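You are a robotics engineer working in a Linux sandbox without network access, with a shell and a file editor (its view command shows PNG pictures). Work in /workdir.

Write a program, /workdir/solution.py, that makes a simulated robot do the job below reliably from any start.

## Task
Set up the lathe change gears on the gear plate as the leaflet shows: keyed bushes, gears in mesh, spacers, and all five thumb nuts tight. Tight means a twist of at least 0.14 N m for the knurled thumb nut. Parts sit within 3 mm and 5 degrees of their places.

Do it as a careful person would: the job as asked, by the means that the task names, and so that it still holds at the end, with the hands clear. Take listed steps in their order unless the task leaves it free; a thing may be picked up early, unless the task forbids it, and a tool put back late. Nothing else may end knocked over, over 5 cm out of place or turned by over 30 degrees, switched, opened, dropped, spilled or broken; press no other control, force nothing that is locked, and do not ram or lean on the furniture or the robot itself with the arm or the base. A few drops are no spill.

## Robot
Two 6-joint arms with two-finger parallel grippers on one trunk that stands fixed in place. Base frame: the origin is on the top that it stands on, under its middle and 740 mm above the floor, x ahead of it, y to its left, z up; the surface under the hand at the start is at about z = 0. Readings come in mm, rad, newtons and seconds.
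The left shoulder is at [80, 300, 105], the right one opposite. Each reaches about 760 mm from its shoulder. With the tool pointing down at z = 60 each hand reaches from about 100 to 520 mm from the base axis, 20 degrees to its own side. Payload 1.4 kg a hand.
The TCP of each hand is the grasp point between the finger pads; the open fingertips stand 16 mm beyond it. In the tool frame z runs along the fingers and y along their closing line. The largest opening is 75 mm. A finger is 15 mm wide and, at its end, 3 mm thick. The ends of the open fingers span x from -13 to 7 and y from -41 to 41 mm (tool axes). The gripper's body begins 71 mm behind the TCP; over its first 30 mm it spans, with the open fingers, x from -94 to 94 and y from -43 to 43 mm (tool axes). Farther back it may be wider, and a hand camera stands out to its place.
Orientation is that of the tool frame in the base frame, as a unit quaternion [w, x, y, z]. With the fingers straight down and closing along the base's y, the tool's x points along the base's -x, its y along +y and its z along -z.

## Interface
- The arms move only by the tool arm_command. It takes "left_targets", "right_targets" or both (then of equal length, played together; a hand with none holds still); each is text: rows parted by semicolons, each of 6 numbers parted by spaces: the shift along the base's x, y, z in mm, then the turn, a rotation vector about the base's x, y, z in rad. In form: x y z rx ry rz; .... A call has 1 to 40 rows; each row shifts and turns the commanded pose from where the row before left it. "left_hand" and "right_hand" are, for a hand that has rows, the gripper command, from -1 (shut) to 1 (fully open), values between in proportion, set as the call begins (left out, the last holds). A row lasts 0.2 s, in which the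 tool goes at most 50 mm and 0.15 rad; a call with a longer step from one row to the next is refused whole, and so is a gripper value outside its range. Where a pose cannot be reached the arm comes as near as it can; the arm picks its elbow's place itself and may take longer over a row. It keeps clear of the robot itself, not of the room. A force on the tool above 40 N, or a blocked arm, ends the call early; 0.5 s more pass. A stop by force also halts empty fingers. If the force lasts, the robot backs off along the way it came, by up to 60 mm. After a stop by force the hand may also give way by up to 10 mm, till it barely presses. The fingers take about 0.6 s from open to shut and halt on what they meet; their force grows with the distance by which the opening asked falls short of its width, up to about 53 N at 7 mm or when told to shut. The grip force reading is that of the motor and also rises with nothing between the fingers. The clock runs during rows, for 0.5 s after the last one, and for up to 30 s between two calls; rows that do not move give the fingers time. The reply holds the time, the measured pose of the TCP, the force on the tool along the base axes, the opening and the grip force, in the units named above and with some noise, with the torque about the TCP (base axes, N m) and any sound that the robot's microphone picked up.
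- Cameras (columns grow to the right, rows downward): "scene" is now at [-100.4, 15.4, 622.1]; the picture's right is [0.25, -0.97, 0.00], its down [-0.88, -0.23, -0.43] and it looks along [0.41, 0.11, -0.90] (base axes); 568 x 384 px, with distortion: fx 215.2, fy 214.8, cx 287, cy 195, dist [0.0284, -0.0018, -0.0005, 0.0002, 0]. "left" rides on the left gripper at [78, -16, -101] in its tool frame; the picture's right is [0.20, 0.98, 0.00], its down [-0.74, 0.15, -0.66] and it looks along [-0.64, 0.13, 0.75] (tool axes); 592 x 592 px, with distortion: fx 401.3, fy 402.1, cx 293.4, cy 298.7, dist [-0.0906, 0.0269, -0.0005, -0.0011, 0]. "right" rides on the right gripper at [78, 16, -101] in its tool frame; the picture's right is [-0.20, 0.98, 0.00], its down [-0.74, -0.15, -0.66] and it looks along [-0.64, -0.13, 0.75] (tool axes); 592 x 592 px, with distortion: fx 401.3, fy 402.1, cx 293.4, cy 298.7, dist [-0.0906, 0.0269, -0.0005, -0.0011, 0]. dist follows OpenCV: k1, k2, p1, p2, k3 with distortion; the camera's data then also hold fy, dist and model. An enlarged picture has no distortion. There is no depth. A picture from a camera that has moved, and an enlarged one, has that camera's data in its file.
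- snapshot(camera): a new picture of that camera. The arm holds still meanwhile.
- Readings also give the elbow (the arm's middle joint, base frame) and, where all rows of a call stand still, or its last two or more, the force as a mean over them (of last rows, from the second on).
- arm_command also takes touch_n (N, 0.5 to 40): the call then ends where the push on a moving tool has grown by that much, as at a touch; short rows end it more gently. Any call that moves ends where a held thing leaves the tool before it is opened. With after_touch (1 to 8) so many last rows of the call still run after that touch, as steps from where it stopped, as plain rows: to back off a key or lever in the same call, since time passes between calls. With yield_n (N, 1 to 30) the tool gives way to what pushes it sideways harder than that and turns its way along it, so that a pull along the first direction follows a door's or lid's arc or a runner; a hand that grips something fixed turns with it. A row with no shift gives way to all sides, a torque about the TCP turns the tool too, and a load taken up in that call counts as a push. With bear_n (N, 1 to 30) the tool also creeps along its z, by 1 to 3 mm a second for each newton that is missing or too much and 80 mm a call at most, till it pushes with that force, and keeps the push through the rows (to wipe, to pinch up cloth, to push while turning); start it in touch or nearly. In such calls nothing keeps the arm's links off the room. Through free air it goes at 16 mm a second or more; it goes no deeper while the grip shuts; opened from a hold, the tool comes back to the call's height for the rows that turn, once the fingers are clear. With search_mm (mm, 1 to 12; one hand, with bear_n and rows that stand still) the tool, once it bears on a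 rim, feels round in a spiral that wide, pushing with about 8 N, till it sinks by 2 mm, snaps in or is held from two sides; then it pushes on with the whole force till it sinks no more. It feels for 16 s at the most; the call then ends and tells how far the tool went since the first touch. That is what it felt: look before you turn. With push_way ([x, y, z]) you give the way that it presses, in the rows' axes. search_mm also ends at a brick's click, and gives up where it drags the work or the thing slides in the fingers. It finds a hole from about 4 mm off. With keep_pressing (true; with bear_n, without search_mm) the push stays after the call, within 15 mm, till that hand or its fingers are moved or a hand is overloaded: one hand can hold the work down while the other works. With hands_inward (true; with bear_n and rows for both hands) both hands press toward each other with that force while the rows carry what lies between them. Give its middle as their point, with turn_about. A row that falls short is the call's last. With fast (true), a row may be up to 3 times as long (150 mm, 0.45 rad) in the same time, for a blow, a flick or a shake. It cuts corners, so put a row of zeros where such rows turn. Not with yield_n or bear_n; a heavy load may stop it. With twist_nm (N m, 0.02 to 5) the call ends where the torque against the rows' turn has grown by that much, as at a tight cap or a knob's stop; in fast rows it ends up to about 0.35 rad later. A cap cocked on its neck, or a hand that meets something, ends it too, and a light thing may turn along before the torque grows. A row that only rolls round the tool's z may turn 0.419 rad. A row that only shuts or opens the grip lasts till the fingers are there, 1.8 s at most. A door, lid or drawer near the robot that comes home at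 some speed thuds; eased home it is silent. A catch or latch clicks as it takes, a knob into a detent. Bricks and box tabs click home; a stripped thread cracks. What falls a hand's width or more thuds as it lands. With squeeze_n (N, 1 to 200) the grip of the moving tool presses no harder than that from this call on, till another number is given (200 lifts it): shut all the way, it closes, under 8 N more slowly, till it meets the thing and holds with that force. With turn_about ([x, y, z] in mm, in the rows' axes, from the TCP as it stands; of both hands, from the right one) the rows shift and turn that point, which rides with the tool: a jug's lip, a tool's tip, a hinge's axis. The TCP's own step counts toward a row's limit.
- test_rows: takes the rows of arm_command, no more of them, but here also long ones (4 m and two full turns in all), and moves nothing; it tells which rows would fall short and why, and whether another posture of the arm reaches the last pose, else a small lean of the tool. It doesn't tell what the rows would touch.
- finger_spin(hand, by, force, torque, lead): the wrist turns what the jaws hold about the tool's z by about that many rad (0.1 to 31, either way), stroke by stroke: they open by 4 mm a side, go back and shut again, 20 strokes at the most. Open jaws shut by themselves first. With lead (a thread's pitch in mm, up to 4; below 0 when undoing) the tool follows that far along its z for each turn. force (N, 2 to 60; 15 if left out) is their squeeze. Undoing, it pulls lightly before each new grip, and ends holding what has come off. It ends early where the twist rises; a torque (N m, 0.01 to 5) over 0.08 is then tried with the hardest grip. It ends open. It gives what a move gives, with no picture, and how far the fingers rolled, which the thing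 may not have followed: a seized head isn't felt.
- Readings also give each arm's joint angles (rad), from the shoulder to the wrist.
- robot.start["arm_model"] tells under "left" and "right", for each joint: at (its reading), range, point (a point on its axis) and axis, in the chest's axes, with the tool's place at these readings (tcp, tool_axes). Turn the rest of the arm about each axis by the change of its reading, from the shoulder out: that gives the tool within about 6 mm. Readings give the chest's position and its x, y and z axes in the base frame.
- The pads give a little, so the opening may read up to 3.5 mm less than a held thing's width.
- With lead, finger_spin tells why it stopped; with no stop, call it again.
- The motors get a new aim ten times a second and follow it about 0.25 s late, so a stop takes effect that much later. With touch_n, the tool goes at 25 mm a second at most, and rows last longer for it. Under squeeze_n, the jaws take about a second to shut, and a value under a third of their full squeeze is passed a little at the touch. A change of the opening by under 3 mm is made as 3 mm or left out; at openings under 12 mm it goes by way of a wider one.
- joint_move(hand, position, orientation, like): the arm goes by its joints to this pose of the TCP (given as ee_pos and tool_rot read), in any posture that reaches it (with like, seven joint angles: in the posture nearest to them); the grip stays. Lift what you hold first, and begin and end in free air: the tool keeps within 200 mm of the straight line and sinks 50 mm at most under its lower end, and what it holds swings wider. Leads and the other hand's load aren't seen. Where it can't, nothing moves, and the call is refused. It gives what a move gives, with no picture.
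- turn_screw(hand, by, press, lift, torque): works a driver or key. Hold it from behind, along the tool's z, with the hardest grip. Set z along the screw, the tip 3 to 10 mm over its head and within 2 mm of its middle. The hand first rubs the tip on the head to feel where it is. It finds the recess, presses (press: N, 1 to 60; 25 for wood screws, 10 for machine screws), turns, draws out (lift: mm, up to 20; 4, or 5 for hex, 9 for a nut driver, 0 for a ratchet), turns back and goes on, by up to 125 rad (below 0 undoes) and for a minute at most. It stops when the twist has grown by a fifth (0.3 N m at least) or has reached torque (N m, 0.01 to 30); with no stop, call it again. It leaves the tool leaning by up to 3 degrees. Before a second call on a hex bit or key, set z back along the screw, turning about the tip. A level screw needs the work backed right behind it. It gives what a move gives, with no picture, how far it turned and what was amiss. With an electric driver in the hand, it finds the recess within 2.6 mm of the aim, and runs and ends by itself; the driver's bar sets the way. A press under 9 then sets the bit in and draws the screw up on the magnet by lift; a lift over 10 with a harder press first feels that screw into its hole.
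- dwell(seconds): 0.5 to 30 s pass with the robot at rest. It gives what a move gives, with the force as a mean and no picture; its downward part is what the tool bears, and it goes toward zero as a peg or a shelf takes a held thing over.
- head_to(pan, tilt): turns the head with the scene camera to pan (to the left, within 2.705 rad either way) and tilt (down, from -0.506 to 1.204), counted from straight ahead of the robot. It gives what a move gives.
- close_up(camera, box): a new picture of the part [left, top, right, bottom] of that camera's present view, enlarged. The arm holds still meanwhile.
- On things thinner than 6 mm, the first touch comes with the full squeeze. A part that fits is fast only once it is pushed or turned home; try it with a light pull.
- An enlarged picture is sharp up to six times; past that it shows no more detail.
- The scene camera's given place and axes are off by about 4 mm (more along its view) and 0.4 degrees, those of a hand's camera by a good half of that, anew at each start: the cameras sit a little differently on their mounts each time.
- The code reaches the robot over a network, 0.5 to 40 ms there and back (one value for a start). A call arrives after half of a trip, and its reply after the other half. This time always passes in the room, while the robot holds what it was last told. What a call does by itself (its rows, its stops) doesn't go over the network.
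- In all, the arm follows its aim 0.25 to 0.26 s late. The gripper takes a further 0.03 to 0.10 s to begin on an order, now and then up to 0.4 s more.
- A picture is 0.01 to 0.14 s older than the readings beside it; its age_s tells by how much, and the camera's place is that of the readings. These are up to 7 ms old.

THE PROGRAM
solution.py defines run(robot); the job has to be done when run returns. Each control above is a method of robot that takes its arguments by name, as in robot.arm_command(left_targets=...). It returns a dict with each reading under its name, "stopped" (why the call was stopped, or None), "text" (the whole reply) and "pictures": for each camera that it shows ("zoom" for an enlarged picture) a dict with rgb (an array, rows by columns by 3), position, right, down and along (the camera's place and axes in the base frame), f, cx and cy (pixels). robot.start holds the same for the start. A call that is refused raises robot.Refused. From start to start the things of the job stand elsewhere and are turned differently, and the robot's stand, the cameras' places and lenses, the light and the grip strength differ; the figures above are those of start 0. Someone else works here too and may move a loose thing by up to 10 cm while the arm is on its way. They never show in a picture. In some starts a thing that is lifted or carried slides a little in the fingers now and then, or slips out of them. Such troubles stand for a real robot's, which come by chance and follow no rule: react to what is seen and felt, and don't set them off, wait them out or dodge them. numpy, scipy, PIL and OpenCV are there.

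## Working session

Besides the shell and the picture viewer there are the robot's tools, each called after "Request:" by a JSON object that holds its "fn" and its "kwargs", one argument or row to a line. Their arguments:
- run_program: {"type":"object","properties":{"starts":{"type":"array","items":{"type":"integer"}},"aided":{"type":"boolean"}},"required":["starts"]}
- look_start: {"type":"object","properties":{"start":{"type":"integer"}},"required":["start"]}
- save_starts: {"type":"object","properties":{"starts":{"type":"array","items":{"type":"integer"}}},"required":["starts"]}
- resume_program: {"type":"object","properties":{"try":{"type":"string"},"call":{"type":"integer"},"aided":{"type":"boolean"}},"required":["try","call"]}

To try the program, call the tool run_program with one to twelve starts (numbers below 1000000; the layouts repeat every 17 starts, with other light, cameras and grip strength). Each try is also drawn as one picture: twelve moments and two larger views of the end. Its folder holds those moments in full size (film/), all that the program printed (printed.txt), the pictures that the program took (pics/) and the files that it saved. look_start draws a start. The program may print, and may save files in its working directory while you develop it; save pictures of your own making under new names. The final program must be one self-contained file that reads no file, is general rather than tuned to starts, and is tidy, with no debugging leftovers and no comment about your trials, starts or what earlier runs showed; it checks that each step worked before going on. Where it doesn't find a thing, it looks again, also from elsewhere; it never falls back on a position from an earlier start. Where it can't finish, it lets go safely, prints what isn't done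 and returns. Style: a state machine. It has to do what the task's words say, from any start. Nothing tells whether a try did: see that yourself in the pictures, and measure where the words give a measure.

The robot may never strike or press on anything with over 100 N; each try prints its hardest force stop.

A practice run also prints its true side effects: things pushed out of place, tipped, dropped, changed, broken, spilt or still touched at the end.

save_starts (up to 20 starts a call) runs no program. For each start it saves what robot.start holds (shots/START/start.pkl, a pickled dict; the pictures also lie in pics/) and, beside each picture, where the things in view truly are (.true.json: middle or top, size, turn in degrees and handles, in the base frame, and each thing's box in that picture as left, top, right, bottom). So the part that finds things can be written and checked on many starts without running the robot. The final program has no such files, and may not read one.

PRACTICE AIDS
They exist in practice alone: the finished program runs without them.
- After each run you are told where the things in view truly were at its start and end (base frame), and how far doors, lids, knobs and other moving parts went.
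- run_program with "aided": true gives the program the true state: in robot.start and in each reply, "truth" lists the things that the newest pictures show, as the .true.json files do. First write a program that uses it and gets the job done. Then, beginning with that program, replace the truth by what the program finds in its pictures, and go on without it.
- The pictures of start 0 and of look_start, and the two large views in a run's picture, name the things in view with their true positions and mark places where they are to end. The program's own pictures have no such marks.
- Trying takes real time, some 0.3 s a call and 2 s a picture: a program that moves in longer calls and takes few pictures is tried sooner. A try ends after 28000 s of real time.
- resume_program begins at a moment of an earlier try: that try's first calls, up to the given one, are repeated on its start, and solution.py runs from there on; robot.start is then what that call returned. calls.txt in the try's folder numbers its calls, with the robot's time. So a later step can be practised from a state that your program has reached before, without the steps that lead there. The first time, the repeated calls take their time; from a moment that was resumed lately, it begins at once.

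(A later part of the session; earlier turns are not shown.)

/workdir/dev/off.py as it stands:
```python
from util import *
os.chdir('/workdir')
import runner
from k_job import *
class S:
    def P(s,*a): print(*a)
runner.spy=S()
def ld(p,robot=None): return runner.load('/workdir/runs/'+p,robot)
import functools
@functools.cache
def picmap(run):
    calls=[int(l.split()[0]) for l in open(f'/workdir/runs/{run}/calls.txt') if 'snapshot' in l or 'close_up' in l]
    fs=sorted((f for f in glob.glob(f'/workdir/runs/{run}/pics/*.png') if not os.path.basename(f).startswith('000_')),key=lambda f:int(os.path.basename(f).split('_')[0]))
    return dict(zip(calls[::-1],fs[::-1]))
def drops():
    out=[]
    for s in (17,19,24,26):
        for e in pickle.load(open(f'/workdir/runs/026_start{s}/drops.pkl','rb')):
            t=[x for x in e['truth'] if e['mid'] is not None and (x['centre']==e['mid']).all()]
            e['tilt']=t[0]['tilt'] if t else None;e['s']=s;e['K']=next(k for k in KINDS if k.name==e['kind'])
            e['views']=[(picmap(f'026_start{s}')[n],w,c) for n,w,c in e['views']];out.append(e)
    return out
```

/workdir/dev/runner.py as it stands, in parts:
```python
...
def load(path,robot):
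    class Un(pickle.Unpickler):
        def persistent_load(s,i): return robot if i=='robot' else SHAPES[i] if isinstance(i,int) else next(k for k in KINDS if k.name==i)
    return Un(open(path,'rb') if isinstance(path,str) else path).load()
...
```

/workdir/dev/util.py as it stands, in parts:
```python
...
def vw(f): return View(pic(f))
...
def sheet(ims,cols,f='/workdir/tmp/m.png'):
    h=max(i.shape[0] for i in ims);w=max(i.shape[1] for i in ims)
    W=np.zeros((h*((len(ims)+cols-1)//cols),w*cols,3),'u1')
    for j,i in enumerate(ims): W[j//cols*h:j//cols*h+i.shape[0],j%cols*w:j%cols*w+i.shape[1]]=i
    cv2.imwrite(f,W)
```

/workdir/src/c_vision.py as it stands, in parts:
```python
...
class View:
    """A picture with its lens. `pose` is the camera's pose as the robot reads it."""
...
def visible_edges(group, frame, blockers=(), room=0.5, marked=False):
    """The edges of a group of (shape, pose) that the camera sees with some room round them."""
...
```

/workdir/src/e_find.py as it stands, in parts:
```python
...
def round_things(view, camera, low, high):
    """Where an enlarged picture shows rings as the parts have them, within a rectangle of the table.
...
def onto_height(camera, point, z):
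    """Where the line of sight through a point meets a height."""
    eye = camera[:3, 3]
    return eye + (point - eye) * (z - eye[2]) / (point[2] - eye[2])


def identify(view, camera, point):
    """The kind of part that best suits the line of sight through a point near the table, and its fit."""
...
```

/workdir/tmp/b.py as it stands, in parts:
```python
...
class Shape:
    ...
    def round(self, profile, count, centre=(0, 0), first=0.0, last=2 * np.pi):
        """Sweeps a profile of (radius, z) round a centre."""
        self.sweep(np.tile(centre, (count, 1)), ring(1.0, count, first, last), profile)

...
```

```bash
cd /workdir; cat src/c_vision.py src/d_parts.py
```

```text
from b_shape import *
# ---------------------------------------------------------------- fitting shapes to pictures


class View:
    """A picture with its lens. `pose` is the camera's pose as the robot reads it."""

    def __init__(self, picture):
        self.rgb = np.ascontiguousarray(picture["rgb"], np.uint8)
        self.size = np.array(self.rgb.shape[1::-1])
        self.focal = np.array([picture["f"], picture.get("fy", picture["f"])])
        self.centre = np.array([picture["cx"], picture["cy"]]) - 0.5
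        self.dist = np.array(picture.get("dist", np.zeros(5)), float)
        axes = np.c_[picture["right"], picture["down"], picture["along"]]
        self.pose = pose(nearest_rotation(axes), picture["position"])
        self.tone = cv2.GaussianBlur(np.log(self.rgb + np.float32(25)) * 100, (0, 0), 0.8)
        self.clear = np.ones(self.rgb.shape[:2], np.uint8)
        self.maps = {}

    def project(self, points):
        """Pixels of points that are given in the camera's frame."""
        flat = np.clip(points[..., :2] / np.maximum(points[..., 2:], 1.0), -3, 3)
        x, y = flat[..., 0], flat[..., 1]
        k1, k2, p1, p2, k3 = self.dist
        r2 = np.minimum(x * x + y * y, 4.0)
        gain = 1 + r2 * (k1 + r2 * (k2 + r2 * k3))
        bent = np.stack([x * gain + 2 * p1 * x * y + p2 * (r2 + 2 * x * x),
                         y * gain + 2 * p2 * x * y + p1 * (r2 + 2 * y * y)], -1)
        return bent * self.focal + self.centre

    def box_round(self, point, radius):
        """The part of the picture that holds a ball round a point (camera frame), for enlarging."""
        half = np.clip(radius * self.focal[0] * norm(point) / point[2] ** 2 / self.size.min(), 1 / 12, 0.5)
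        middle = np.clip(self.project(point), half * self.size, (1 - half) * self.size)
        return [int(value) for value in np.r_[middle - half * self.size, middle + half * self.size]]

    def cover(self, points, margin=1):
        """Marks as hidden what lies behind the body that these points (camera frame) span."""
        if points[:, 2].max() > 1:
            hull = cv2.convexHull(np.round(self.project(points)).astype(np.int32))
            cv2.fillConvexPoly(self.clear, hull, 0)
            cv2.polylines(self.clear, [hull], True, 0, margin)

    def shows(self, pixels, border=4):
        inside = ((pixels >= border) & (pixels < self.size - 1 - border)).all(-1)
        cells = np.clip(np.round(pixels), 0, self.size - 1).astype(int)
        return inside & (self.clear[cells[..., 1], cells[..., 0]] > 0)

    def sample(self, pixels, image=None):
        flat = np.asarray(pixels, np.float32).reshape(-1, 2)
        padded = np.resize(flat, (len(flat) // 1000 + 1, 1000, 2))
        values = cv2.remap(self.tone if image is None else image, padded, None,
                           cv2.INTER_LINEAR, borderMode=cv2.BORDER_REPLICATE)
        values = values.reshape(padded.size // 2, -1)
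        return values[:len(flat)].reshape(*np.shape(pixels)[:-1], values.shape[1])

    def trace(self, points, ways):
        """Pixels of edge points (camera frame) and the edges' normals there."""
        pixels = self.project(points)
        along = unit(self.project(points + 0.05 * ways) - pixels)
        return pixels, along[..., ::-1] * (-1, 1)

    def contrast(self, pixels, normals, width=1.2):
        """How surely, from 0 to 1, an edge with this normal passes through each pixel."""
        along = normals[..., ::-1] * (-1, 1)
        across, beside = (norm(self.sample(pixels + width * way) - self.sample(pixels - width * way),
                               axis=-1) for way in (normals, along))
        return np.maximum(across - beside, 0) / (across + beside + 12)

    def edge_maps(self, shrink):
        """For eight directions of the normal: how well each pixel of a smaller copy suits it."""
        if shrink not in self.maps:
            small = cv2.resize(self.tone, None, fx=1 / shrink, fy=1 / shrink, interpolation=cv2.INTER_AREA)
            slope = (cv2.Sobel(small, -1, 1, 0) + 1j * cv2.Sobel(small, -1, 0, 1)) / 4
            doubled = (slope ** 2).sum(-1)
            doubled /= abs(doubled) + 8.0 ** 2
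            doubled *= cv2.resize(self.clear, small.shape[1::-1], interpolation=cv2.INTER_NEAREST)
            self.maps[shrink] = [(doubled * np.exp(-0.25j * np.pi * k)).real.astype(np.float32)
                                 for k in range(8)]
        return self.maps[shrink]

    def match(self, pixels, normals, shrink, reach, evenly=False):
        """How well the edges suit the picture at each shift of up to `reach` shrunk pixels.

        With `evenly`, only that half of the directions counts which suits it least.
        """
        maps = self.edge_maps(shrink)
        rows, columns = maps[0].shape
        kinds = np.round(np.arctan2(normals[:, 1], normals[:, 0]) * 8 / np.pi).astype(int) % 8
        corners = np.round((pixels + 0.5) / shrink - 0.5).astype(int) - reach
        side = 2 * reach + 1
        sums = np.zeros((8, side, side), np.float32)
        for (x, y), kind in zip(corners.tolist(), kinds.tolist()):
            left, top, right, bottom = max(x, 0), max(y, 0), min(x + side, columns), min(y + side, rows)
            if right > left and bottom > top:
                sums[kind, top - y:bottom - y, left - x:right - x] += maps[kind][top:bottom, left:right]
        halves = np.float32((np.arange(8) + np.arange(8 if evenly else 1)[:, None]) % 8 < (4 if evenly else 8))
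        counts = np.maximum(halves @ np.bincount(kinds, minlength=8), 20 if evenly else 1)
        return np.tensordot(np.float32(halves / counts[:, None]), sums, 1).min(0)

    def steps_near(self, pixels, normals, reach, count=4):
        """The strongest steps in tone along each normal: their distances and their weights."""
        spacing = max(1.0, reach / 14)
        offsets = np.arange(-np.ceil(reach / spacing) - 2, np.ceil(reach / spacing) + 3) * spacing
        lines = pixels[:, None] + offsets[:, None] * normals[:, None]
        along = (normals[:, ::-1] * (-1, 1))[:, None]
        tones = np.mean([self.sample(lines + k * along) for k in (-1.5, 0, 1.5)], 0)
        slopes = norm(tones[:, 2:] - tones[:, :-2], axis=-1)
        before, here, after = slopes[:, :-2], slopes[:, 1:-1], slopes[:, 2:]
        peaks = np.where((here > before) & (here >= after), here, 0)
        fine = 0.5 * (before - after) / np.minimum(before - 2 * here + after, -1e-6)
        best = np.argsort(-peaks, axis=1)[:, :count]
        peaks = np.maximum(np.take_along_axis(peaks, best, 1) - 3, 0)
        places = offsets[2:-2][best] + spacing * np.clip(np.take_along_axis(fine, best, 1), -1, 1)
        return places, peaks / (peaks + 10) * np.sqrt(peaks / (peaks[:, :1] + 1e-6))


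@dataclass
class Fit:
    pose: np.ndarray          # the thing in the camera's frame
    weight: np.ndarray        # what the pictures tell of a small step of it (inverse covariance)
    share: float              # the share of its visible edges that were found
    count: int                # how many edge points were in view
    likeness: float = 0.0     # how well the directions of its edges agree with the picture
    key: float = 0.0          # how clearly its key or keyway shows

    @property
    def merit(self):
        return self.share + self.likeness


def visible_edges(group, frame, blockers=(), room=0.5, marked=False):
    """The edges of a group of (shape, pose) that the camera sees with some room round them."""
    eye = inverse(frame)[:3, 3]
    found = []
    for shape, place in group:
        points, ways, rooms = shape.edges(apply(inverse(place), eye))
        found.append((apply(place, points), ways @ place[:3, :3].T, rooms, shape.marks))
    points, ways, rooms, marks = (np.concatenate(column) for column in zip(*found))
    seen = (rooms > room) & (norm(np.cross(ways, unit(points - eye)), axis=1) > 0.2)
    if marked:
        seen &= marks
    for shape, place in itertools.chain(group, blockers):
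        back = inverse(place)
        seen[seen] = ~shape.hides(apply(back, points[seen]), apply(back, eye))
    return points[seen], ways[seen], marks[seen]


def fit_pose(views, group, start, spread, reaches, blockers=(), prior=None):
    """Moves a group of shapes from `start` (camera frame) until its edges lie on those in the views.

    `spread` says how far it may be from `prior` along and about its own axes; `reaches` are the
    distances within which edges are sought, pass by pass.
    """
    frame, prior = start, start if prior is None else prior
    stiffness = np.diag(np.asarray(spread, float) ** -2.0)
    weight, found, count = np.zeros((6, 6)), 0.0, 0
    for reach in reaches:
        points, ways, _ = visible_edges(group, frame, blockers, 1.2 * reach)
        seen = apply(frame, points)
        sets = []
        for view in views:
            pixels, normals = view.trace(seen, ways @ frame[:3, :3].T)
            ok = view.shows(pixels) & (seen[:, 2] > 20)
            if ok.sum() > 3:
                scale = view.focal[0] / np.median(seen[ok, 2])
                span = max(reach * scale, 2.5)
                steps = view.steps_near(pixels[ok], normals[ok], span)
                sets.append((view, points[ok], pixels[ok], normals[ok], *steps, span, scale))
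        for narrowing in (0.6, 0.45, 0.35, 0.28):
            weight, pull, found, count = np.zeros((6, 6)), np.zeros(6), 0.0, 0
            for view, own, pixels, normals, places, strengths, span, scale in sets:
                seen = apply(frame, own)
                now = view.project(seen)
                misses = places - ((now - pixels) * normals).sum(1)[:, None]
                odds = strengths * np.exp(-0.5 * (misses / (narrowing * span)) ** 2)
                total = odds.sum(1) + 1e-9
                miss = (odds * misses).sum(1) / total
                trust = total / (total + 0.25) / (0.6 ** 2 + (0.08 * scale) ** 2)
                slope = np.stack([((view.project(seen + 0.01 * axis) - now) * normals).sum(1) / 0.01
                                  for axis in frame[:3, :3].T], 1)
                rows = np.c_[slope, np.cross(own, slope)]
                weight += rows.T @ (rows * trust[:, None])
                pull += rows.T @ (trust * miss)
                close = abs(misses) < max(0.9, 0.22 * scale)
                found += (close & (strengths > 0.15)).any(1).sum()
                count += len(own)
            drift = step_of(inverse(prior) @ frame)
            frame = frame @ nudge(np.linalg.solve(weight + stiffness, 1.3 * pull - stiffness @ drift))
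    return Fit(frame, weight, found / max(count, 1), count)


def seek(view, group, frame, reach, grain=0.6, blockers=(), evenly=False):
    """Slides a group's picture by up to `reach` mm to where it suits best: (score, frame)."""
    points, ways, marks = visible_edges(group, frame, blockers, grain)
    seen = apply(frame, points[~marks])
    pixels, normals = view.trace(seen, ways[~marks] @ frame[:3, :3].T)
    near = (abs(pixels - view.size / 2) < view.size).all(1)
    if near.sum() < 10:
        return 0.0, frame
    middle = np.median(seen[near], 0)
    scale = view.focal[0] / middle[2]
    shrink = max(1, round(grain * scale))
    cells = int(np.ceil(reach * scale / shrink))
    scores = cv2.GaussianBlur(view.match(pixels[near], normals[near], shrink, cells, evenly), (0, 0), 0.7)
    shift = (np.array(np.unravel_index(scores.argmax(), scores.shape))[::-1] - cells) * shrink
    swing = np.cross(unit(middle), unit(middle + np.r_[shift / scale, 0]))
    return float(scores.max()), pose(turn(swing)) @ frame


def mark_scores(view, shape, frame, yaws, blockers=()):
    """How well the key or keyway suits the picture with the part turned by each yaw."""
    scores = []
    for yaw in yaws:
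        points, ways, _ = visible_edges([(shape, pose(turn_z(yaw)))], frame, blockers, marked=True)
        pixels, normals = view.trace(apply(frame, points), ways @ frame[:3, :3].T)
        ok = view.shows(pixels)
        width = max(1.2, 0.25 * view.focal[0] / frame[2, 3])
        scores.append((view.contrast(pixels[ok], normals[ok], width) - 0.12).sum() / np.sqrt(ok.sum() + 8))
    return np.array(scores)


def take_in(values, doubt, miss, fit, vague=(0.6,) * 3 + (0.15 * DEG,) * 3):
    """Better values, and their covariance, after a sighting: they should bring the step `miss(values)` to nought."""
    noise = np.linalg.inv(fit.weight + 1e-6 * np.eye(6)) * 9 + np.diag(np.square(vague))
    better = values
    for _ in range(2):
        now = miss(better)
        slope = np.transpose([(miss(better + step) - now) / 1e-4 for step in 1e-4 * np.eye(len(values))])
        gain = doubt @ slope.T @ np.linalg.inv(slope @ doubt @ slope.T + noise)
        better = values - gain @ (now - slope @ (better - values))
    return better, doubt - gain @ slope @ doubt
from c_vision import *
# ---------------------------------------------------------------- the kit

PLATE_HALF = np.array([149.5, 61.7])
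PLATE_TOP = 22.0
SHOULDER = 49.2
STUD_TOP = 60.6
STUDS = np.array([(-90.5, 0.95), (-47.91, 20.8), (-3.5, 0.09), (47.2, 18.57), (89.79, -1.28)])
FLANGE = 4.0
BUSH_HEIGHT = 27.0
GEAR_HEIGHT = 11.0
NUT_HEIGHT = 15.0
LEAFLET_SIZE = np.array([420.0, 297.0])
LEAFLET_LEAN = 30 * DEG
LEAFLET_DEPTH = 190.0
SQUARE = np.array([(-1, -1), (1, -1), (1, 1), (-1, 1), (-1, -1)])
BOLTS = SQUARE[:4] * (139.05, 50.12) + (0, 1.93)


def plate_shape():
    shape = Shape((153, 66), 0.25)
    foot = SQUARE * PLATE_HALF + (0, 1.93)
    corners = SQUARE * (117.38, 47.46)
    side = [(0, 7.1), (10.69, 7.1), (10.69, PLATE_TOP - 2.2), (8.64, PLATE_TOP), (0, PLATE_TOP)]
    quarters = [((k + 2) * np.pi / 2, (k + 3) * np.pi / 2) for k in range(4)]
    shape.fill(foot, 4.7)
    for k, bolt in enumerate(BOLTS):
        shape.straight(foot[k], foot[k + 1], [(-9, 0.9), (0, 0.9), (0, 4.7), (-2, 4.7)], (50, 22)[k % 2])
        shape.straight(corners[k], corners[k + 1], side, (44, 20)[k % 2])
        shape.round(side, 6, corners[k], *quarters[k])
        shape.round([(12, 6.4), (6.37, 6.4), (5, 6.4)], 14, bolt)
        shape.fill(ring(4.6, 12) + bolt, 11)
    for radius, z in side[2:4]:
        shape.fill(np.vstack([ring(radius, 8, *quarters[k]) + corners[k] for k in range(4)]), z)
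    for stud in STUDS:
        shape.round([(0, PLATE_TOP), (4.84, PLATE_TOP), (4.84, SHOULDER - 0.6), (3, STUD_TOP), (0, STUD_TOP)],
                    16, stud)
        shape.cone((4.84, PLATE_TOP), (4.84, SHOULDER), 8, stud)
        shape.fill(ring(4.84, 24) + stud, SHOULDER - 0.6)
        shape.fill(ring(3.9, 24) + stud, STUD_TOP - 1)
    return shape.finish()


def on_leaflet(points):
    """Places on the leaflet's face, counted from the middle of its lower edge, in the leaflet's frame."""
    return np.asarray(points, float) @ [(1, 0, 0), (0, np.sin(LEAFLET_LEAN), np.cos(LEAFLET_LEAN))] + 3 * UP


LEAFLET_FACE = (SQUARE[:4] + (0, 1)) * LEAFLET_SIZE / 2
LEAFLET_PRINT = np.array([[(19, 9), (185, 9), (185, 78), (19, 78)],
                          [(-187.5, 38), (-29.5, 9.5), (-13.5, 54.5), (-169, 83.5)],
                          [(-197, 220), (-113, 205), (-105.5, 228), (-186.5, 244.5)],
                          [(-196, 275), (92, 275), (92, 294), (-196, 294)]])


def leaflet_shape():
    shape = Shape((1, 1), 1)
    for outline in (LEAFLET_FACE, *LEAFLET_PRINT[:3]):
        shape.wire(on_leaflet(outline[[0, 1, 2, 3, 0]]), 8)
    return shape.finish()


def add_keyed_bore(shape, radius, wall):
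    half, depth = 2.32, radius + 2.54
    gap = np.arcsin(half / radius)
    mouth = radius * np.cos(gap)
    shape.round([(wall, 0), (radius, 0), (radius, GEAR_HEIGHT), (wall, GEAR_HEIGHT)], 40,
                first=gap + 0.08, last=2 * np.pi - gap - 0.08)
    keyway = [(mouth, -half), (depth, -half), (depth, half), (mouth, half)]
    for start, end, count in zip(keyway, keyway[1:], (4, 6, 4)):
        shape.straight(start, end, [(0, 0), (0, GEAR_HEIGHT), (3, GEAR_HEIGHT)], count, mark=True)
    shape.fill(ring(radius, 48), -1)
    shape.fill(keyway, -1)


def spacer_shape():
    shape = Shape((15, 15), 0.1)
    shape.round([(8, 0), (13.92, 0), (13.92, GEAR_HEIGHT), (8, GEAR_HEIGHT)], 60)
    shape.cone((13.92, 0), (13.92, GEAR_HEIGHT), 5)
    shape.fill(ring(13.92, 64), GEAR_HEIGHT)
    add_keyed_bore(shape, 8.07, 13.92)
    return shape.finish()


def gear_shape(teeth):
    """A gear of module 2, whose pitch radius equals its count of teeth. A tooth faces the keyway."""
    shape = Shape((teeth + 3, teeth + 3), 0.1)
    flank = np.array([(-2.52, 1.62), (-1, 1.6), (0, 1.34), (1, 0.98), (2, 0.47)]) + (teeth, 0)
    tooth = np.vstack([flank * (1, -1), flank[::-1]])
    outline = np.vstack([tooth @ turn_z(2 * np.pi * k / teeth)[:2, :2].T for k in range(teeth)])
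    side = [(-2, 0.45), (0, 0.45), (0, 10.42), (-2, 10.42)]
    for k, (corner, after) in enumerate(zip(outline, np.roll(outline, -1, 0))):
        shape.straight(corner, after, side if 1 < k % 10 < 7 else side[1:], 1)
        if k % 10 in (4, 5):
            shape.post(outline[k - 1], corner, after, 0, GEAR_HEIGHT, 2)
    shape.fill(outline, 10.42)
    shape.fill(ring(teeth - 3.5, 64), GEAR_HEIGHT)
    add_keyed_bore(shape, 8.07, teeth - 3)
    return shape.finish()


def bush_shape():
    shape, top = Shape((14, 14), 0.1), BUSH_HEIGHT
    shape.round([(5.85, 0), (12.3, 0), (13, 0.7), (13, FLANGE - 0.8), (12.72, FLANGE), (7.84, FLANGE)], 60)
    shape.round([(13, FLANGE), (7.84, FLANGE), (7.84, top - 1.07), (6.97, top), (5.85, top),
                 (5.14, top - 0.81), (5.14, 0.8), (5.85, 0), (12.3, 0)], 40)
    shape.cone((7.84, FLANGE), (7.84, top - 1), 12)
    key = [(7.6, -1.89), (10.3, -1.89), (10.3, 1.89), (7.6, 1.89)]
    shape.straight(key[1], key[2], [(3, FLANGE), (0, FLANGE), (0, top - 4.3), (-2.5, top - 3), (-2.5, top)],
                   6, mark=True)
    for k in (1, 2):
        shape.post(*key[k - 1:k + 2], FLANGE, top - 4.3, 6, mark=True)
        ramp = np.linspace((*key[k], top - 4.3), (7.7, key[k][1], top - 3), 6)[1:-1]
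        shape.add(ramp, unit(ramp[1] - ramp[0]), -5 * UP, np.array([0, -2 * key[k][1], 0]), mark=True)
    for outline, z in [(ring(13, 64), FLANGE - 0.8), (ring(12.72, 64), FLANGE), (key, top - 4.3),
                       (ring(7.84, 48), top - 1.07), (ring(6.97, 48), top), (ring(5.85, 48), top - 0.81),
                       (ring(5.14, 48), -1)]:
        shape.fill(outline, z)
    for radius, z in [(13.5, 0.7), (12.3, 0), (5.85, 0.8)]:
        shape.fill(ring(radius, 48), z, underside=True)
    return shape.finish()


def nut_shape():
    shape, top, collar = Shape((13, 13), 0.1), NUT_HEIGHT, 4.38
    outline = ring(1, 64) * np.tile([12, 11.42], 32)[:, None]
    for before, corner, after in zip(np.roll(outline, 1, 0), outline, np.roll(outline, -1, 0)):
        shape.straight(corner, after, [(-2, collar - 0.4), (0, collar), (0, top - 0.42), (-6, top)], 1)
        shape.post(before, corner, after, collar, top, 2)
    shape.round([(11, top), (4.88, top), (4.16, top - 0.76), (4.22, 0.72), (4.92, 0), (10, 0)], 32)
    shape.round([(4.92, 0), (10.04, 0), (10.46, 0.4), (10.46, collar)], 48)
    shape.cone((11.95, collar), (11.95, top), 5)
    shape.cone((10.46, 0), (10.46, collar), 2)
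    for edge, z in [(outline, top - 0.42), (ring(11, 48), top), (ring(4.88, 48), top - 0.76),
                    (ring(4.16, 48), -1)]:
        shape.fill(edge, z)
    for radius, z in [(12.5, collar), (10.46, 0.4), (10.04, 0), (4.92, 0.72)]:
        shape.fill(ring(radius, 48), z, underside=True)
    return shape.finish()


@dataclass(eq=False)
class Kind:
    name: str
    shape: Shape
    radius: float
    height: float
    width: float              # between the fingers
    tips: float               # the fingertips' height over its underside when it is held
    teeth: int = 0            # teeth or ribs round it
    keyed: bool = True
    reversible: bool = True   # whether both faces are alike
    sure_merit: float = 1.36  # from this merit on, a close fit is no chance likeness
    side_lean: float = 90 * DEG       # when it lies on its side

    @property
    def middle(self):
        return self.height / 2 * UP

    def outline(self, place):
        return apply(place, self.shape.samples[:, 0])

    def resting(self, place):
        """The pose in which it comes to lie when it is let go on the table in this one."""
        lean = lean_of(place)
        tipping = min((rest - lean for rest in (0, self.side_lean, np.pi)), key=abs)
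        place = shifted(place, np.r_[0, 0, 0, tipping * unit(np.cross(UP, place[:3, 2]))])
        return raised(place, -self.outline(place)[:, 2].min())


PLATE = plate_shape()
LEAFLET = leaflet_shape()
BUSH = Kind("keyed bush", bush_shape(), 13, BUSH_HEIGHT, 15.7, 9, reversible=False, sure_merit=1.1,
            side_lean=102 * DEG)
SPACER = Kind("spacer", spacer_shape(), 14, GEAR_HEIGHT, 27.8, 2.5)
NUT = Kind("thumb nut", nut_shape(), 12, NUT_HEIGHT, 24, 3.5, teeth=32, keyed=False, reversible=False,
           sure_merit=1.17)
GEARS = {n: Kind(f"gear {n}", gear_shape(n), n + 2, GEAR_HEIGHT, 2 * n + 4, 2.5, teeth=n)
         for n in (20, 22, 24, 25, 26, 27, 28)}
KINDS = [BUSH, SPACER, NUT, *GEARS.values()]
```

```bash
cd /workdir; cat dev/util.py | head -40; cd dev; cat > t_.py <<'EOF'
from off import *
import json
def pic(f):
    d=json.load(open(f[:-4]+'.json'));d['rgb']=cv2.imread(f)[...,::-1];return d
pm=picmap('031_start178')
for n in range(16,31):
    v=View(pic(pm[n]));cam=v.pose
    c=onto_height(cam,cam[:3,3]+cam[:3,:3]@np.r_[(v.size/2-v.centre)/v.focal,1],0)
    r=round_things(v,cam,c[:2]-170,c[:2]+170)
    print(n,os.path.basename(pm[n]),c.round(),v.size,v.focal.round(),len(r))
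    for row in r[np.argsort(-r[:,0])][:20]:
        kind,fit=identify(v,cam,row[1:])
        if fit.merit>.7: print('    ',row.round(2),kind.name,'%.2f %.2f'%(fit.share,fit.likeness),fit.count,len(visible_edges([(kind.shape, np.eye(4))], fit.pose, room=1.0)[0]))
EOF
python t_.py
```

```text
import sys,json,pickle,glob,os,time
sys.path[:0]=['/workdir/src','/workdir/dev']
from c_vision import *
np.set_printoptions(precision=2,suppress=True,linewidth=200)
I=np.eye(4)
def deg(x): return np.r_[x[:3],x[3:]/DEG]
def pic(f):
    p=json.load(open(f[:-4]+'.json'));p['rgb']=cv2.imread(f)[:,:,::-1];return p
def vw(f): return View(pic(f))
def start(i): return pickle.load(open(f'/workdir/shots/{i}/start.pkl','rb'))
def canvas(view,k=2): return cv2.resize((255*(view.rgb[:,:,::-1]/255.)**.7).astype('u1'),None,fx=k,fy=k,interpolation=cv2.INTER_CUBIC)
def dots(im,u,k=2,col=(0,0,255),r=14):
    for a in u: cv2.circle(im,tuple(np.round(((a+.5)*k-.5)*16).astype(int)),r,col,-1,cv2.LINE_AA,4)
    return im
def draw(view,group,frame,blockers=(),k=2,col=(0,0,255),im=None):
    if im is None: im=canvas(view,k)
    P,W,M=visible_edges(group,frame,blockers);u=view.project(apply(frame,P))
    return dots(im,u[view.shows(u)],k,col)
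def sheet(ims,cols,f='/workdir/tmp/m.png'):
    h=max(i.shape[0] for i in ims);w=max(i.shape[1] for i in ims)
    W=np.zeros((h*((len(ims)+cols-1)//cols),w*cols,3),'u1')
    for j,i in enumerate(ims): W[j//cols*h:j//cols*h+i.shape[0],j%cols*w:j%cols*w+i.shape[1]]=i
    cv2.imwrite(f,W)
16 018_zoom.png [289. 159.   0.] [568 383] [946. 946.] 10
     [  0.98 176.99  85.54  11.  ] thumb nut 0.53 0.43 215 162
     [  0.98 185.99 250.54  11.  ] thumb nut 0.57 0.41 204 164
     [  0.88 403.99   5.54  11.  ] keyed bush 0.60 0.76 245 185
     [  0.86 435.99 103.54  11.  ] spacer 0.98 0.87 161 159
     [  0.69 237.99  16.54  11.  ] thumb nut 0.45 0.36 204 167
     [  0.67 338.99  17.54  11.  ] keyed bush 0.46 0.37 221 176
     [  0.67 417.99 243.54  11.  ] gear 20 0.87 0.47 327 319
     [  0.6  382.99   5.54  11.  ] spacer 0.46 0.40 166 166
17 019_zoom.png [190. -14.   0.] [568 383] [878. 878.] 6
     [  0.99 177.41  85.22  11.  ] thumb nut 0.57 0.43 207 164
     [  0.87 160.41 -54.78  11.  ] keyed bush 0.66 0.77 236 181
     [   0.72  350.41 -116.78   11.  ] thumb nut 0.52 0.37 201 168
     [  0.72 238.41  17.22  11.  ] thumb nut 0.44 0.33 203 162
     [  0.72 337.41  16.22  11.  ] keyed bush 0.39 0.41 229 168
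     [   0.61  121.41 -177.78   11.  ] spacer 0.44 0.51 164 160
18 020_zoom.png [388. -13.   0.] [568 383] [924. 924.] 11
     [  0.87 403.58   5.88  11.  ] keyed bush 0.66 0.75 231 186
     [  0.86 435.58 102.88  11.  ] spacer 0.98 0.84 161 160
     [   0.78  350.58 -117.12   11.  ] thumb nut 0.53 0.37 200 179
     [  0.75 416.58 -85.12  11.  ] thumb nut 0.45 0.38 201 182
     [   0.74  550.58 -121.12   11.  ] spacer 0.41 0.52 155 158
     [  0.7  238.58  15.88  11.  ] thumb nut 0.44 0.33 209 167
     [  0.68 339.58  17.88  11.  ] keyed bush 0.38 0.38 222 178
     [  0.61 382.58   5.88  11.  ] spacer 0.44 0.43 161 161
19 022_zoom.png [190. 329.   0.] [568 383] [901. 901.] 5
     [  0.98 185.19 250.16  11.  ] thumb nut 0.59 0.41 205 172
     [  0.73 165.19 344.16  11.  ] gear 22 0.94 0.54 350 339
     [  0.71 237.19 293.16  11.  ] spacer 0.43 0.29 168 164
     [  0.68 302.19 377.16  11.  ] gear 27 0.89 0.41 409 395
20 023_zoom.png [387. 330.   0.] [568 383] [967. 967.] 4
     [  0.74 459.44 335.9   11.  ] gear 25 0.83 0.48 386 378
     [  0.69 303.44 376.9   11.  ] gear 27 0.91 0.48 413 395
     [  0.64 416.44 243.9   11.  ] gear 20 0.87 0.48 327 319
21 024_zoom.png [ 91. 158.   0.] [568 383] [871. 871.] 3
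     [  0.99 185.65 250.52  11.  ] thumb nut 0.58 0.40 205 172
     [  0.98 177.65  85.52  11.  ] thumb nut 0.60 0.46 206 165
     [  0.71 238.65  16.52  11.  ] thumb nut 0.48 0.34 204 167
22 025_zoom.png [486. 159.   0.] [568 383] [977. 977.] 18
     [  0.85 436.42 103.35  11.  ] spacer 0.98 0.85 161 159
     [  0.84 404.42   6.35  11.  ] keyed bush 0.68 0.75 253 183
     [  0.67 635.42 171.35  11.  ] keyed bush 0.54 0.27 226 181
     [  0.65 418.42 244.35  11.  ] gear 20 0.87 0.49 327 319
     [  0.64 578.42  92.35  11.  ] spacer 0.61 0.53 151 159
     [  0.63 615.42 116.35  11.  ] spacer 0.55 0.50 158 158
     [  0.62 382.42   5.35  11.  ] spacer 0.35 0.43 165 163
     [  0.59 631.42 197.35  11.  ] keyed bush 0.47 0.39 224 172
     [  0.58 339.42  17.35  11.  ] thumb nut 0.52 0.25 66 162
     [  0.55 613.42 148.35  11.  ] spacer 0.60 0.40 152 151
     [  0.55 595.42  93.35  11.  ] keyed bush 0.41 0.42 257 204
     [  0.52 632.42   8.35  11.  ] spacer 0.52 0.24 163 157
     [  0.5  620.42 170.35  11.  ] spacer 0.47 0.26 160 157
     [  0.5  610.42 194.35  11.  ] spacer 0.56 0.35 158 159
23 026_zoom.png [289. 501.   0.] [568 383] [903. 903.] 5
     [  0.75 420.75 534.47  11.  ] gear 28 0.83 0.43 418 413
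     [  0.69 305.75 535.47  11.  ] gear 24 0.78 0.42 372 366
     [  0.69 164.75 344.47  11.  ] gear 22 0.96 0.50 285 339
     [  0.67 302.75 376.47  11.  ] gear 27 0.87 0.43 408 395
24 028_zoom.png [ 290. -184.    0.] [568 383] [816. 816.] 11
     [   0.87  251.12 -334.04   11.  ] spacer 0.98 0.84 162 162
     [   0.87  260.12 -271.04   11.  ] spacer 0.94 0.85 166 165
     [  0.86 160.12 -55.04  11.  ] keyed bush 0.64 0.79 238 184
     [   0.86  383.12 -318.04   11.  ] keyed bush 0.64 0.74 220 173
     [   0.86  134.12 -191.04   11.  ] keyed bush 0.66 0.68 216 198
     [   0.85  406.12 -239.04   11.  ] keyed bush 0.65 0.74 217 172
     [   0.77  350.12 -117.04   11.  ] thumb nut 0.51 0.38 197 176
     [  0.74 416.12 -85.04  11.  ] spacer 0.47 0.38 158 157
     [   0.67  439.12 -348.04   11.  ] thumb nut 0.57 0.41 199 177
     [   0.63  361.12 -301.04   11.  ] spacer 0.38 0.35 164 165
     [   0.59  383.12 -226.04   11.  ] spacer 0.33 0.38 166 161
25 029_zoom.png [568. -15.   0.] [568 383] [952. 952.] 26
     [  0.86 436.38 102.69  11.  ] spacer 0.97 0.85 162 159
     [  0.83 404.38   5.69  11.  ] keyed bush 0.64 0.76 245 187
     [  0.81 568.38 -99.31  11.  ] spacer 0.34 0.38 162 153
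     [  0.8  574.38 -43.31  11.  ] spacer 0.58 0.40 163 162
     [   0.8   550.38 -121.31   11.  ] spacer 0.37 0.48 154 158
     [  0.75 416.38 -84.31  11.  ] thumb nut 0.45 0.37 203 171
     [  0.62 579.38  92.69  11.  ] spacer 0.60 0.55 155 157
     [  0.61 614.38 115.69  11.  ] spacer 0.55 0.50 153 158
     [  0.58 708.38  64.69  11.  ] spacer 0.54 0.41 158 159
     [  0.58 613.38 147.69  11.  ] spacer 0.60 0.42 152 151
     [  0.58 724.38  78.69  11.  ] spacer 0.50 0.28 160 160
     [  0.55 595.38  93.69  11.  ] spacer 0.63 0.26 166 163
     [  0.54 630.38 -36.31  11.  ] spacer 0.55 0.24 161 162
     [  0.53 602.38 144.69  11.  ] spacer 0.56 0.43 153 154
     [  0.53 631.38  10.69  11.  ] spacer 0.54 0.25 165 165
26 030_zoom.png [ -9. 328.   0.] [568 383] [786. 786.] 0
27 031_zoom.png [ -8. -14.   0.] [568 383] [774. 774.] 3
     [   0.61  121.71 -178.23   11.  ] spacer 0.46 0.53 168 165
     [  0.52 144.71 -52.23  11.  ] spacer 0.57 0.51 162 161
     [  0.49 160.71 -55.23  11.  ] keyed bush 0.67 0.76 207 174
28 032_zoom.png [ 91. 499.   0.] [568 383] [805. 805.] 2
     [  0.74 165.05 344.45  11.  ] gear 22 0.93 0.50 350 341
29 033_zoom.png [  90. -185.    0.] [568 383] [742. 742.] 5
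     [   0.88  134.45 -191.36   11.  ] keyed bush 0.74 0.76 240 198
     [  0.84 160.45 -55.36  11.  ] keyed bush 0.58 0.75 216 172
     [   0.8   250.45 -334.36   11.  ] spacer 0.97 0.83 162 162
     [   0.62  120.45 -177.36   11.  ] spacer 0.54 0.52 162 161
     [  0.54 146.45 -52.36  11.  ] spacer 0.55 0.53 163 161
30 034_zoom.png [ 489. -183.    0.] [568 383] [862. 862.] 15
     [   0.85  405.44 -239.12   11.  ] keyed bush 0.65 0.72 223 175
     [   0.85  382.44 -318.12   11.  ] keyed bush 0.67 0.75 239 172
     [  0.82 555.44 -68.12  11.  ] spacer 0.54 0.33 160 158
     [   0.81  568.44 -100.12   11.  ] spacer 0.37 0.41 158 153
     [  0.8  574.44 -43.12  11.  ] spacer 0.62 0.42 156 161
     [   0.8   550.44 -122.12   11.  ] spacer 0.39 0.52 155 152
     [   0.76  350.44 -117.12   11.  ] thumb nut 0.49 0.37 199 177
     [  0.72 416.44 -85.12  11.  ] thumb nut 0.43 0.36 196 172
     [   0.64  439.44 -348.12   11.  ] thumb nut 0.58 0.42 204 178
     [  0.64 559.44 -17.12  11.  ] spacer 0.40 0.36 164 162
     [   0.6   361.44 -300.12   11.  ] spacer 0.31 0.40 166 164
     [   0.57  385.44 -227.12   11.  ] spacer 0.33 0.39 166 164
     [  0.54 629.44 -35.12  11.  ] spacer 0.52 0.23 160 161
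```

```bash
cd /workdir; for r in runs/0{2[0-9],30}_*; do [ -f $r/log.txt ] && echo $(basename $r) $(python -c "import json;print(json.load(open('$r/pics/000_scene.json'))['f'])" 2>/dev/null) $(grep -m8 'found thumb' $r/log.txt | sed 's/.*nut \([0-9.]*\).*/\1/'); done | sort -t_ -k2 -u; cd dev; cat > t_.py <<'EOF'
from off import *
ims=[]
for run,n in(('031_start178',18),('031_start178',17),('031_start170',17),('031_start171',17)):
    v=vw(picmap(run)[n]);ims.append(cv2.resize(v.rgb[...,::-1],None,fx=1.6,fy=1.6,interpolation=cv2.INTER_CUBIC));print(v.focal)
sheet(ims,2)
EOF
python t_.py
```

```text
023_start17 1.28 1.30 1.33 1.21 1.15
024_start17 1.32 1.28 1.29 1.20 1.13
027_start17 252.6 1.08 1.10 1.01 1.03 0.90 0.97 0.87 0.86
026_start17 252.6 1.27 1.27 1.28 1.26 1.19
021_start19 1.34 1.15 1.05 1.37 1.35
022_start19 1.36 1.17 1.03 1.37 1.39
023_start19 1.39 1.17 1.06 1.30 1.35
027_start19 291.3 1.12 0.91 0.86 0.89 0.91 1.21 0.98 1.26
025_start19 291.3 1.31 1.12 1.00 1.35 1.35
026_start19 291.3 1.36 1.08 1.02 1.35 1.38 1.06 1.04 1.06
020_start2
025_start20 249.8 1.33 1.20 1.35 1.30 1.33
022_start21 1.24 1.29 1.26 1.32 1.30
021_start21 1.28 1.19 1.25 1.29 1.35
023_start21 1.31 1.21 1.25 1.28 1.39
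025_start21 227.9 1.31 1.22 1.26 1.36 1.34
021_start22 1.39 1.21 1.33 1.04 1.22 1.33 1.12 1.10
027_start24 287.0 0.99 1.15 1.13 1.05 1.18
026_start24 287.0 1.27 1.35 1.34 1.30 1.35 1.30
025_start24 287.0 1.28 1.35 1.35 1.32 1.32
027_start26 229.9 1.12 1.13 1.24 1.20 1.06
026_start26 229.9 1.35 1.37 1.42 1.39 1.30
025_start26 229.9 1.35 1.42 1.41 1.40 1.35
021_start28 1.29 1.29 1.29 1.25 1.20
025_start33 288.7 1.34 1.31 1.29 1.31 1.33 1.25 1.35
028_start36 286.5 1.07 1.02 0.95 1.15 0.89 0.90 0.94 1.23
029_start37 252.0 0.97 1.00 1.18 1.11 1.19 0.95 0.93 1.01
028_start38 256.0 1.09 1.10 1.09 1.03 1.35
028_start39 236.8 1.15 1.04 0.89 0.93 0.85 0.87 1.00 0.94
029_start40 233.4 1.00 1.12 0.97 0.95 0.85 0.97 0.87 0.86
029_start42 213.2 1.13 1.18 1.00 0.98 1.17 1.20 1.20 1.14
028_start45 270.1 1.05 1.03 1.01 0.94 0.93 0.92 1.04 0.88
029_start46 239.2 1.20 1.20 1.00 0.96 1.05 0.99
028_start47 291.2 1.02 0.99 1.09 1.04 1.10 0.86 0.86 0.88
029_start48 270.4 1.14 0.98 1.06 1.04 1.12
028_start49 269.8 1.19 1.06 0.85 0.96 1.01 1.09 1.20 0.87
030_start53 230.7 0.98 1.09 0.90 0.93 0.91 1.16 0.94 1.25
030_start54 216.5 1.05 1.05 1.18 1.21 1.20 1.14
030_start55 214.0 1.08 1.16 1.17 1.08 1.45 1.17 0.92 0.91
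029_start56 265.4 1.16 1.02 1.00 0.99 1.21 1.01 1.12 0.85
030_start57 278.8 0.93 0.95 0.90 0.91 0.98 1.02 0.88 0.95
030_start62 283.8 1.08 1.06 1.00 1.03 1.14 1.03 1.03 1.00
030_start64 273.2 1.11 1.11 1.16 1.12 1.03 0.89 0.94 0.98
030_start66 242.5 1.05 0.99 0.92 0.90 1.09 0.90 0.88 0.97
030_start73 233.9 1.17 1.07 0.97 0.98 0.88 0.85 0.99 1.07
[923.6 923.6]
[877.8 877.8]
[894.4 894.4]
[902.2 902.2]
```

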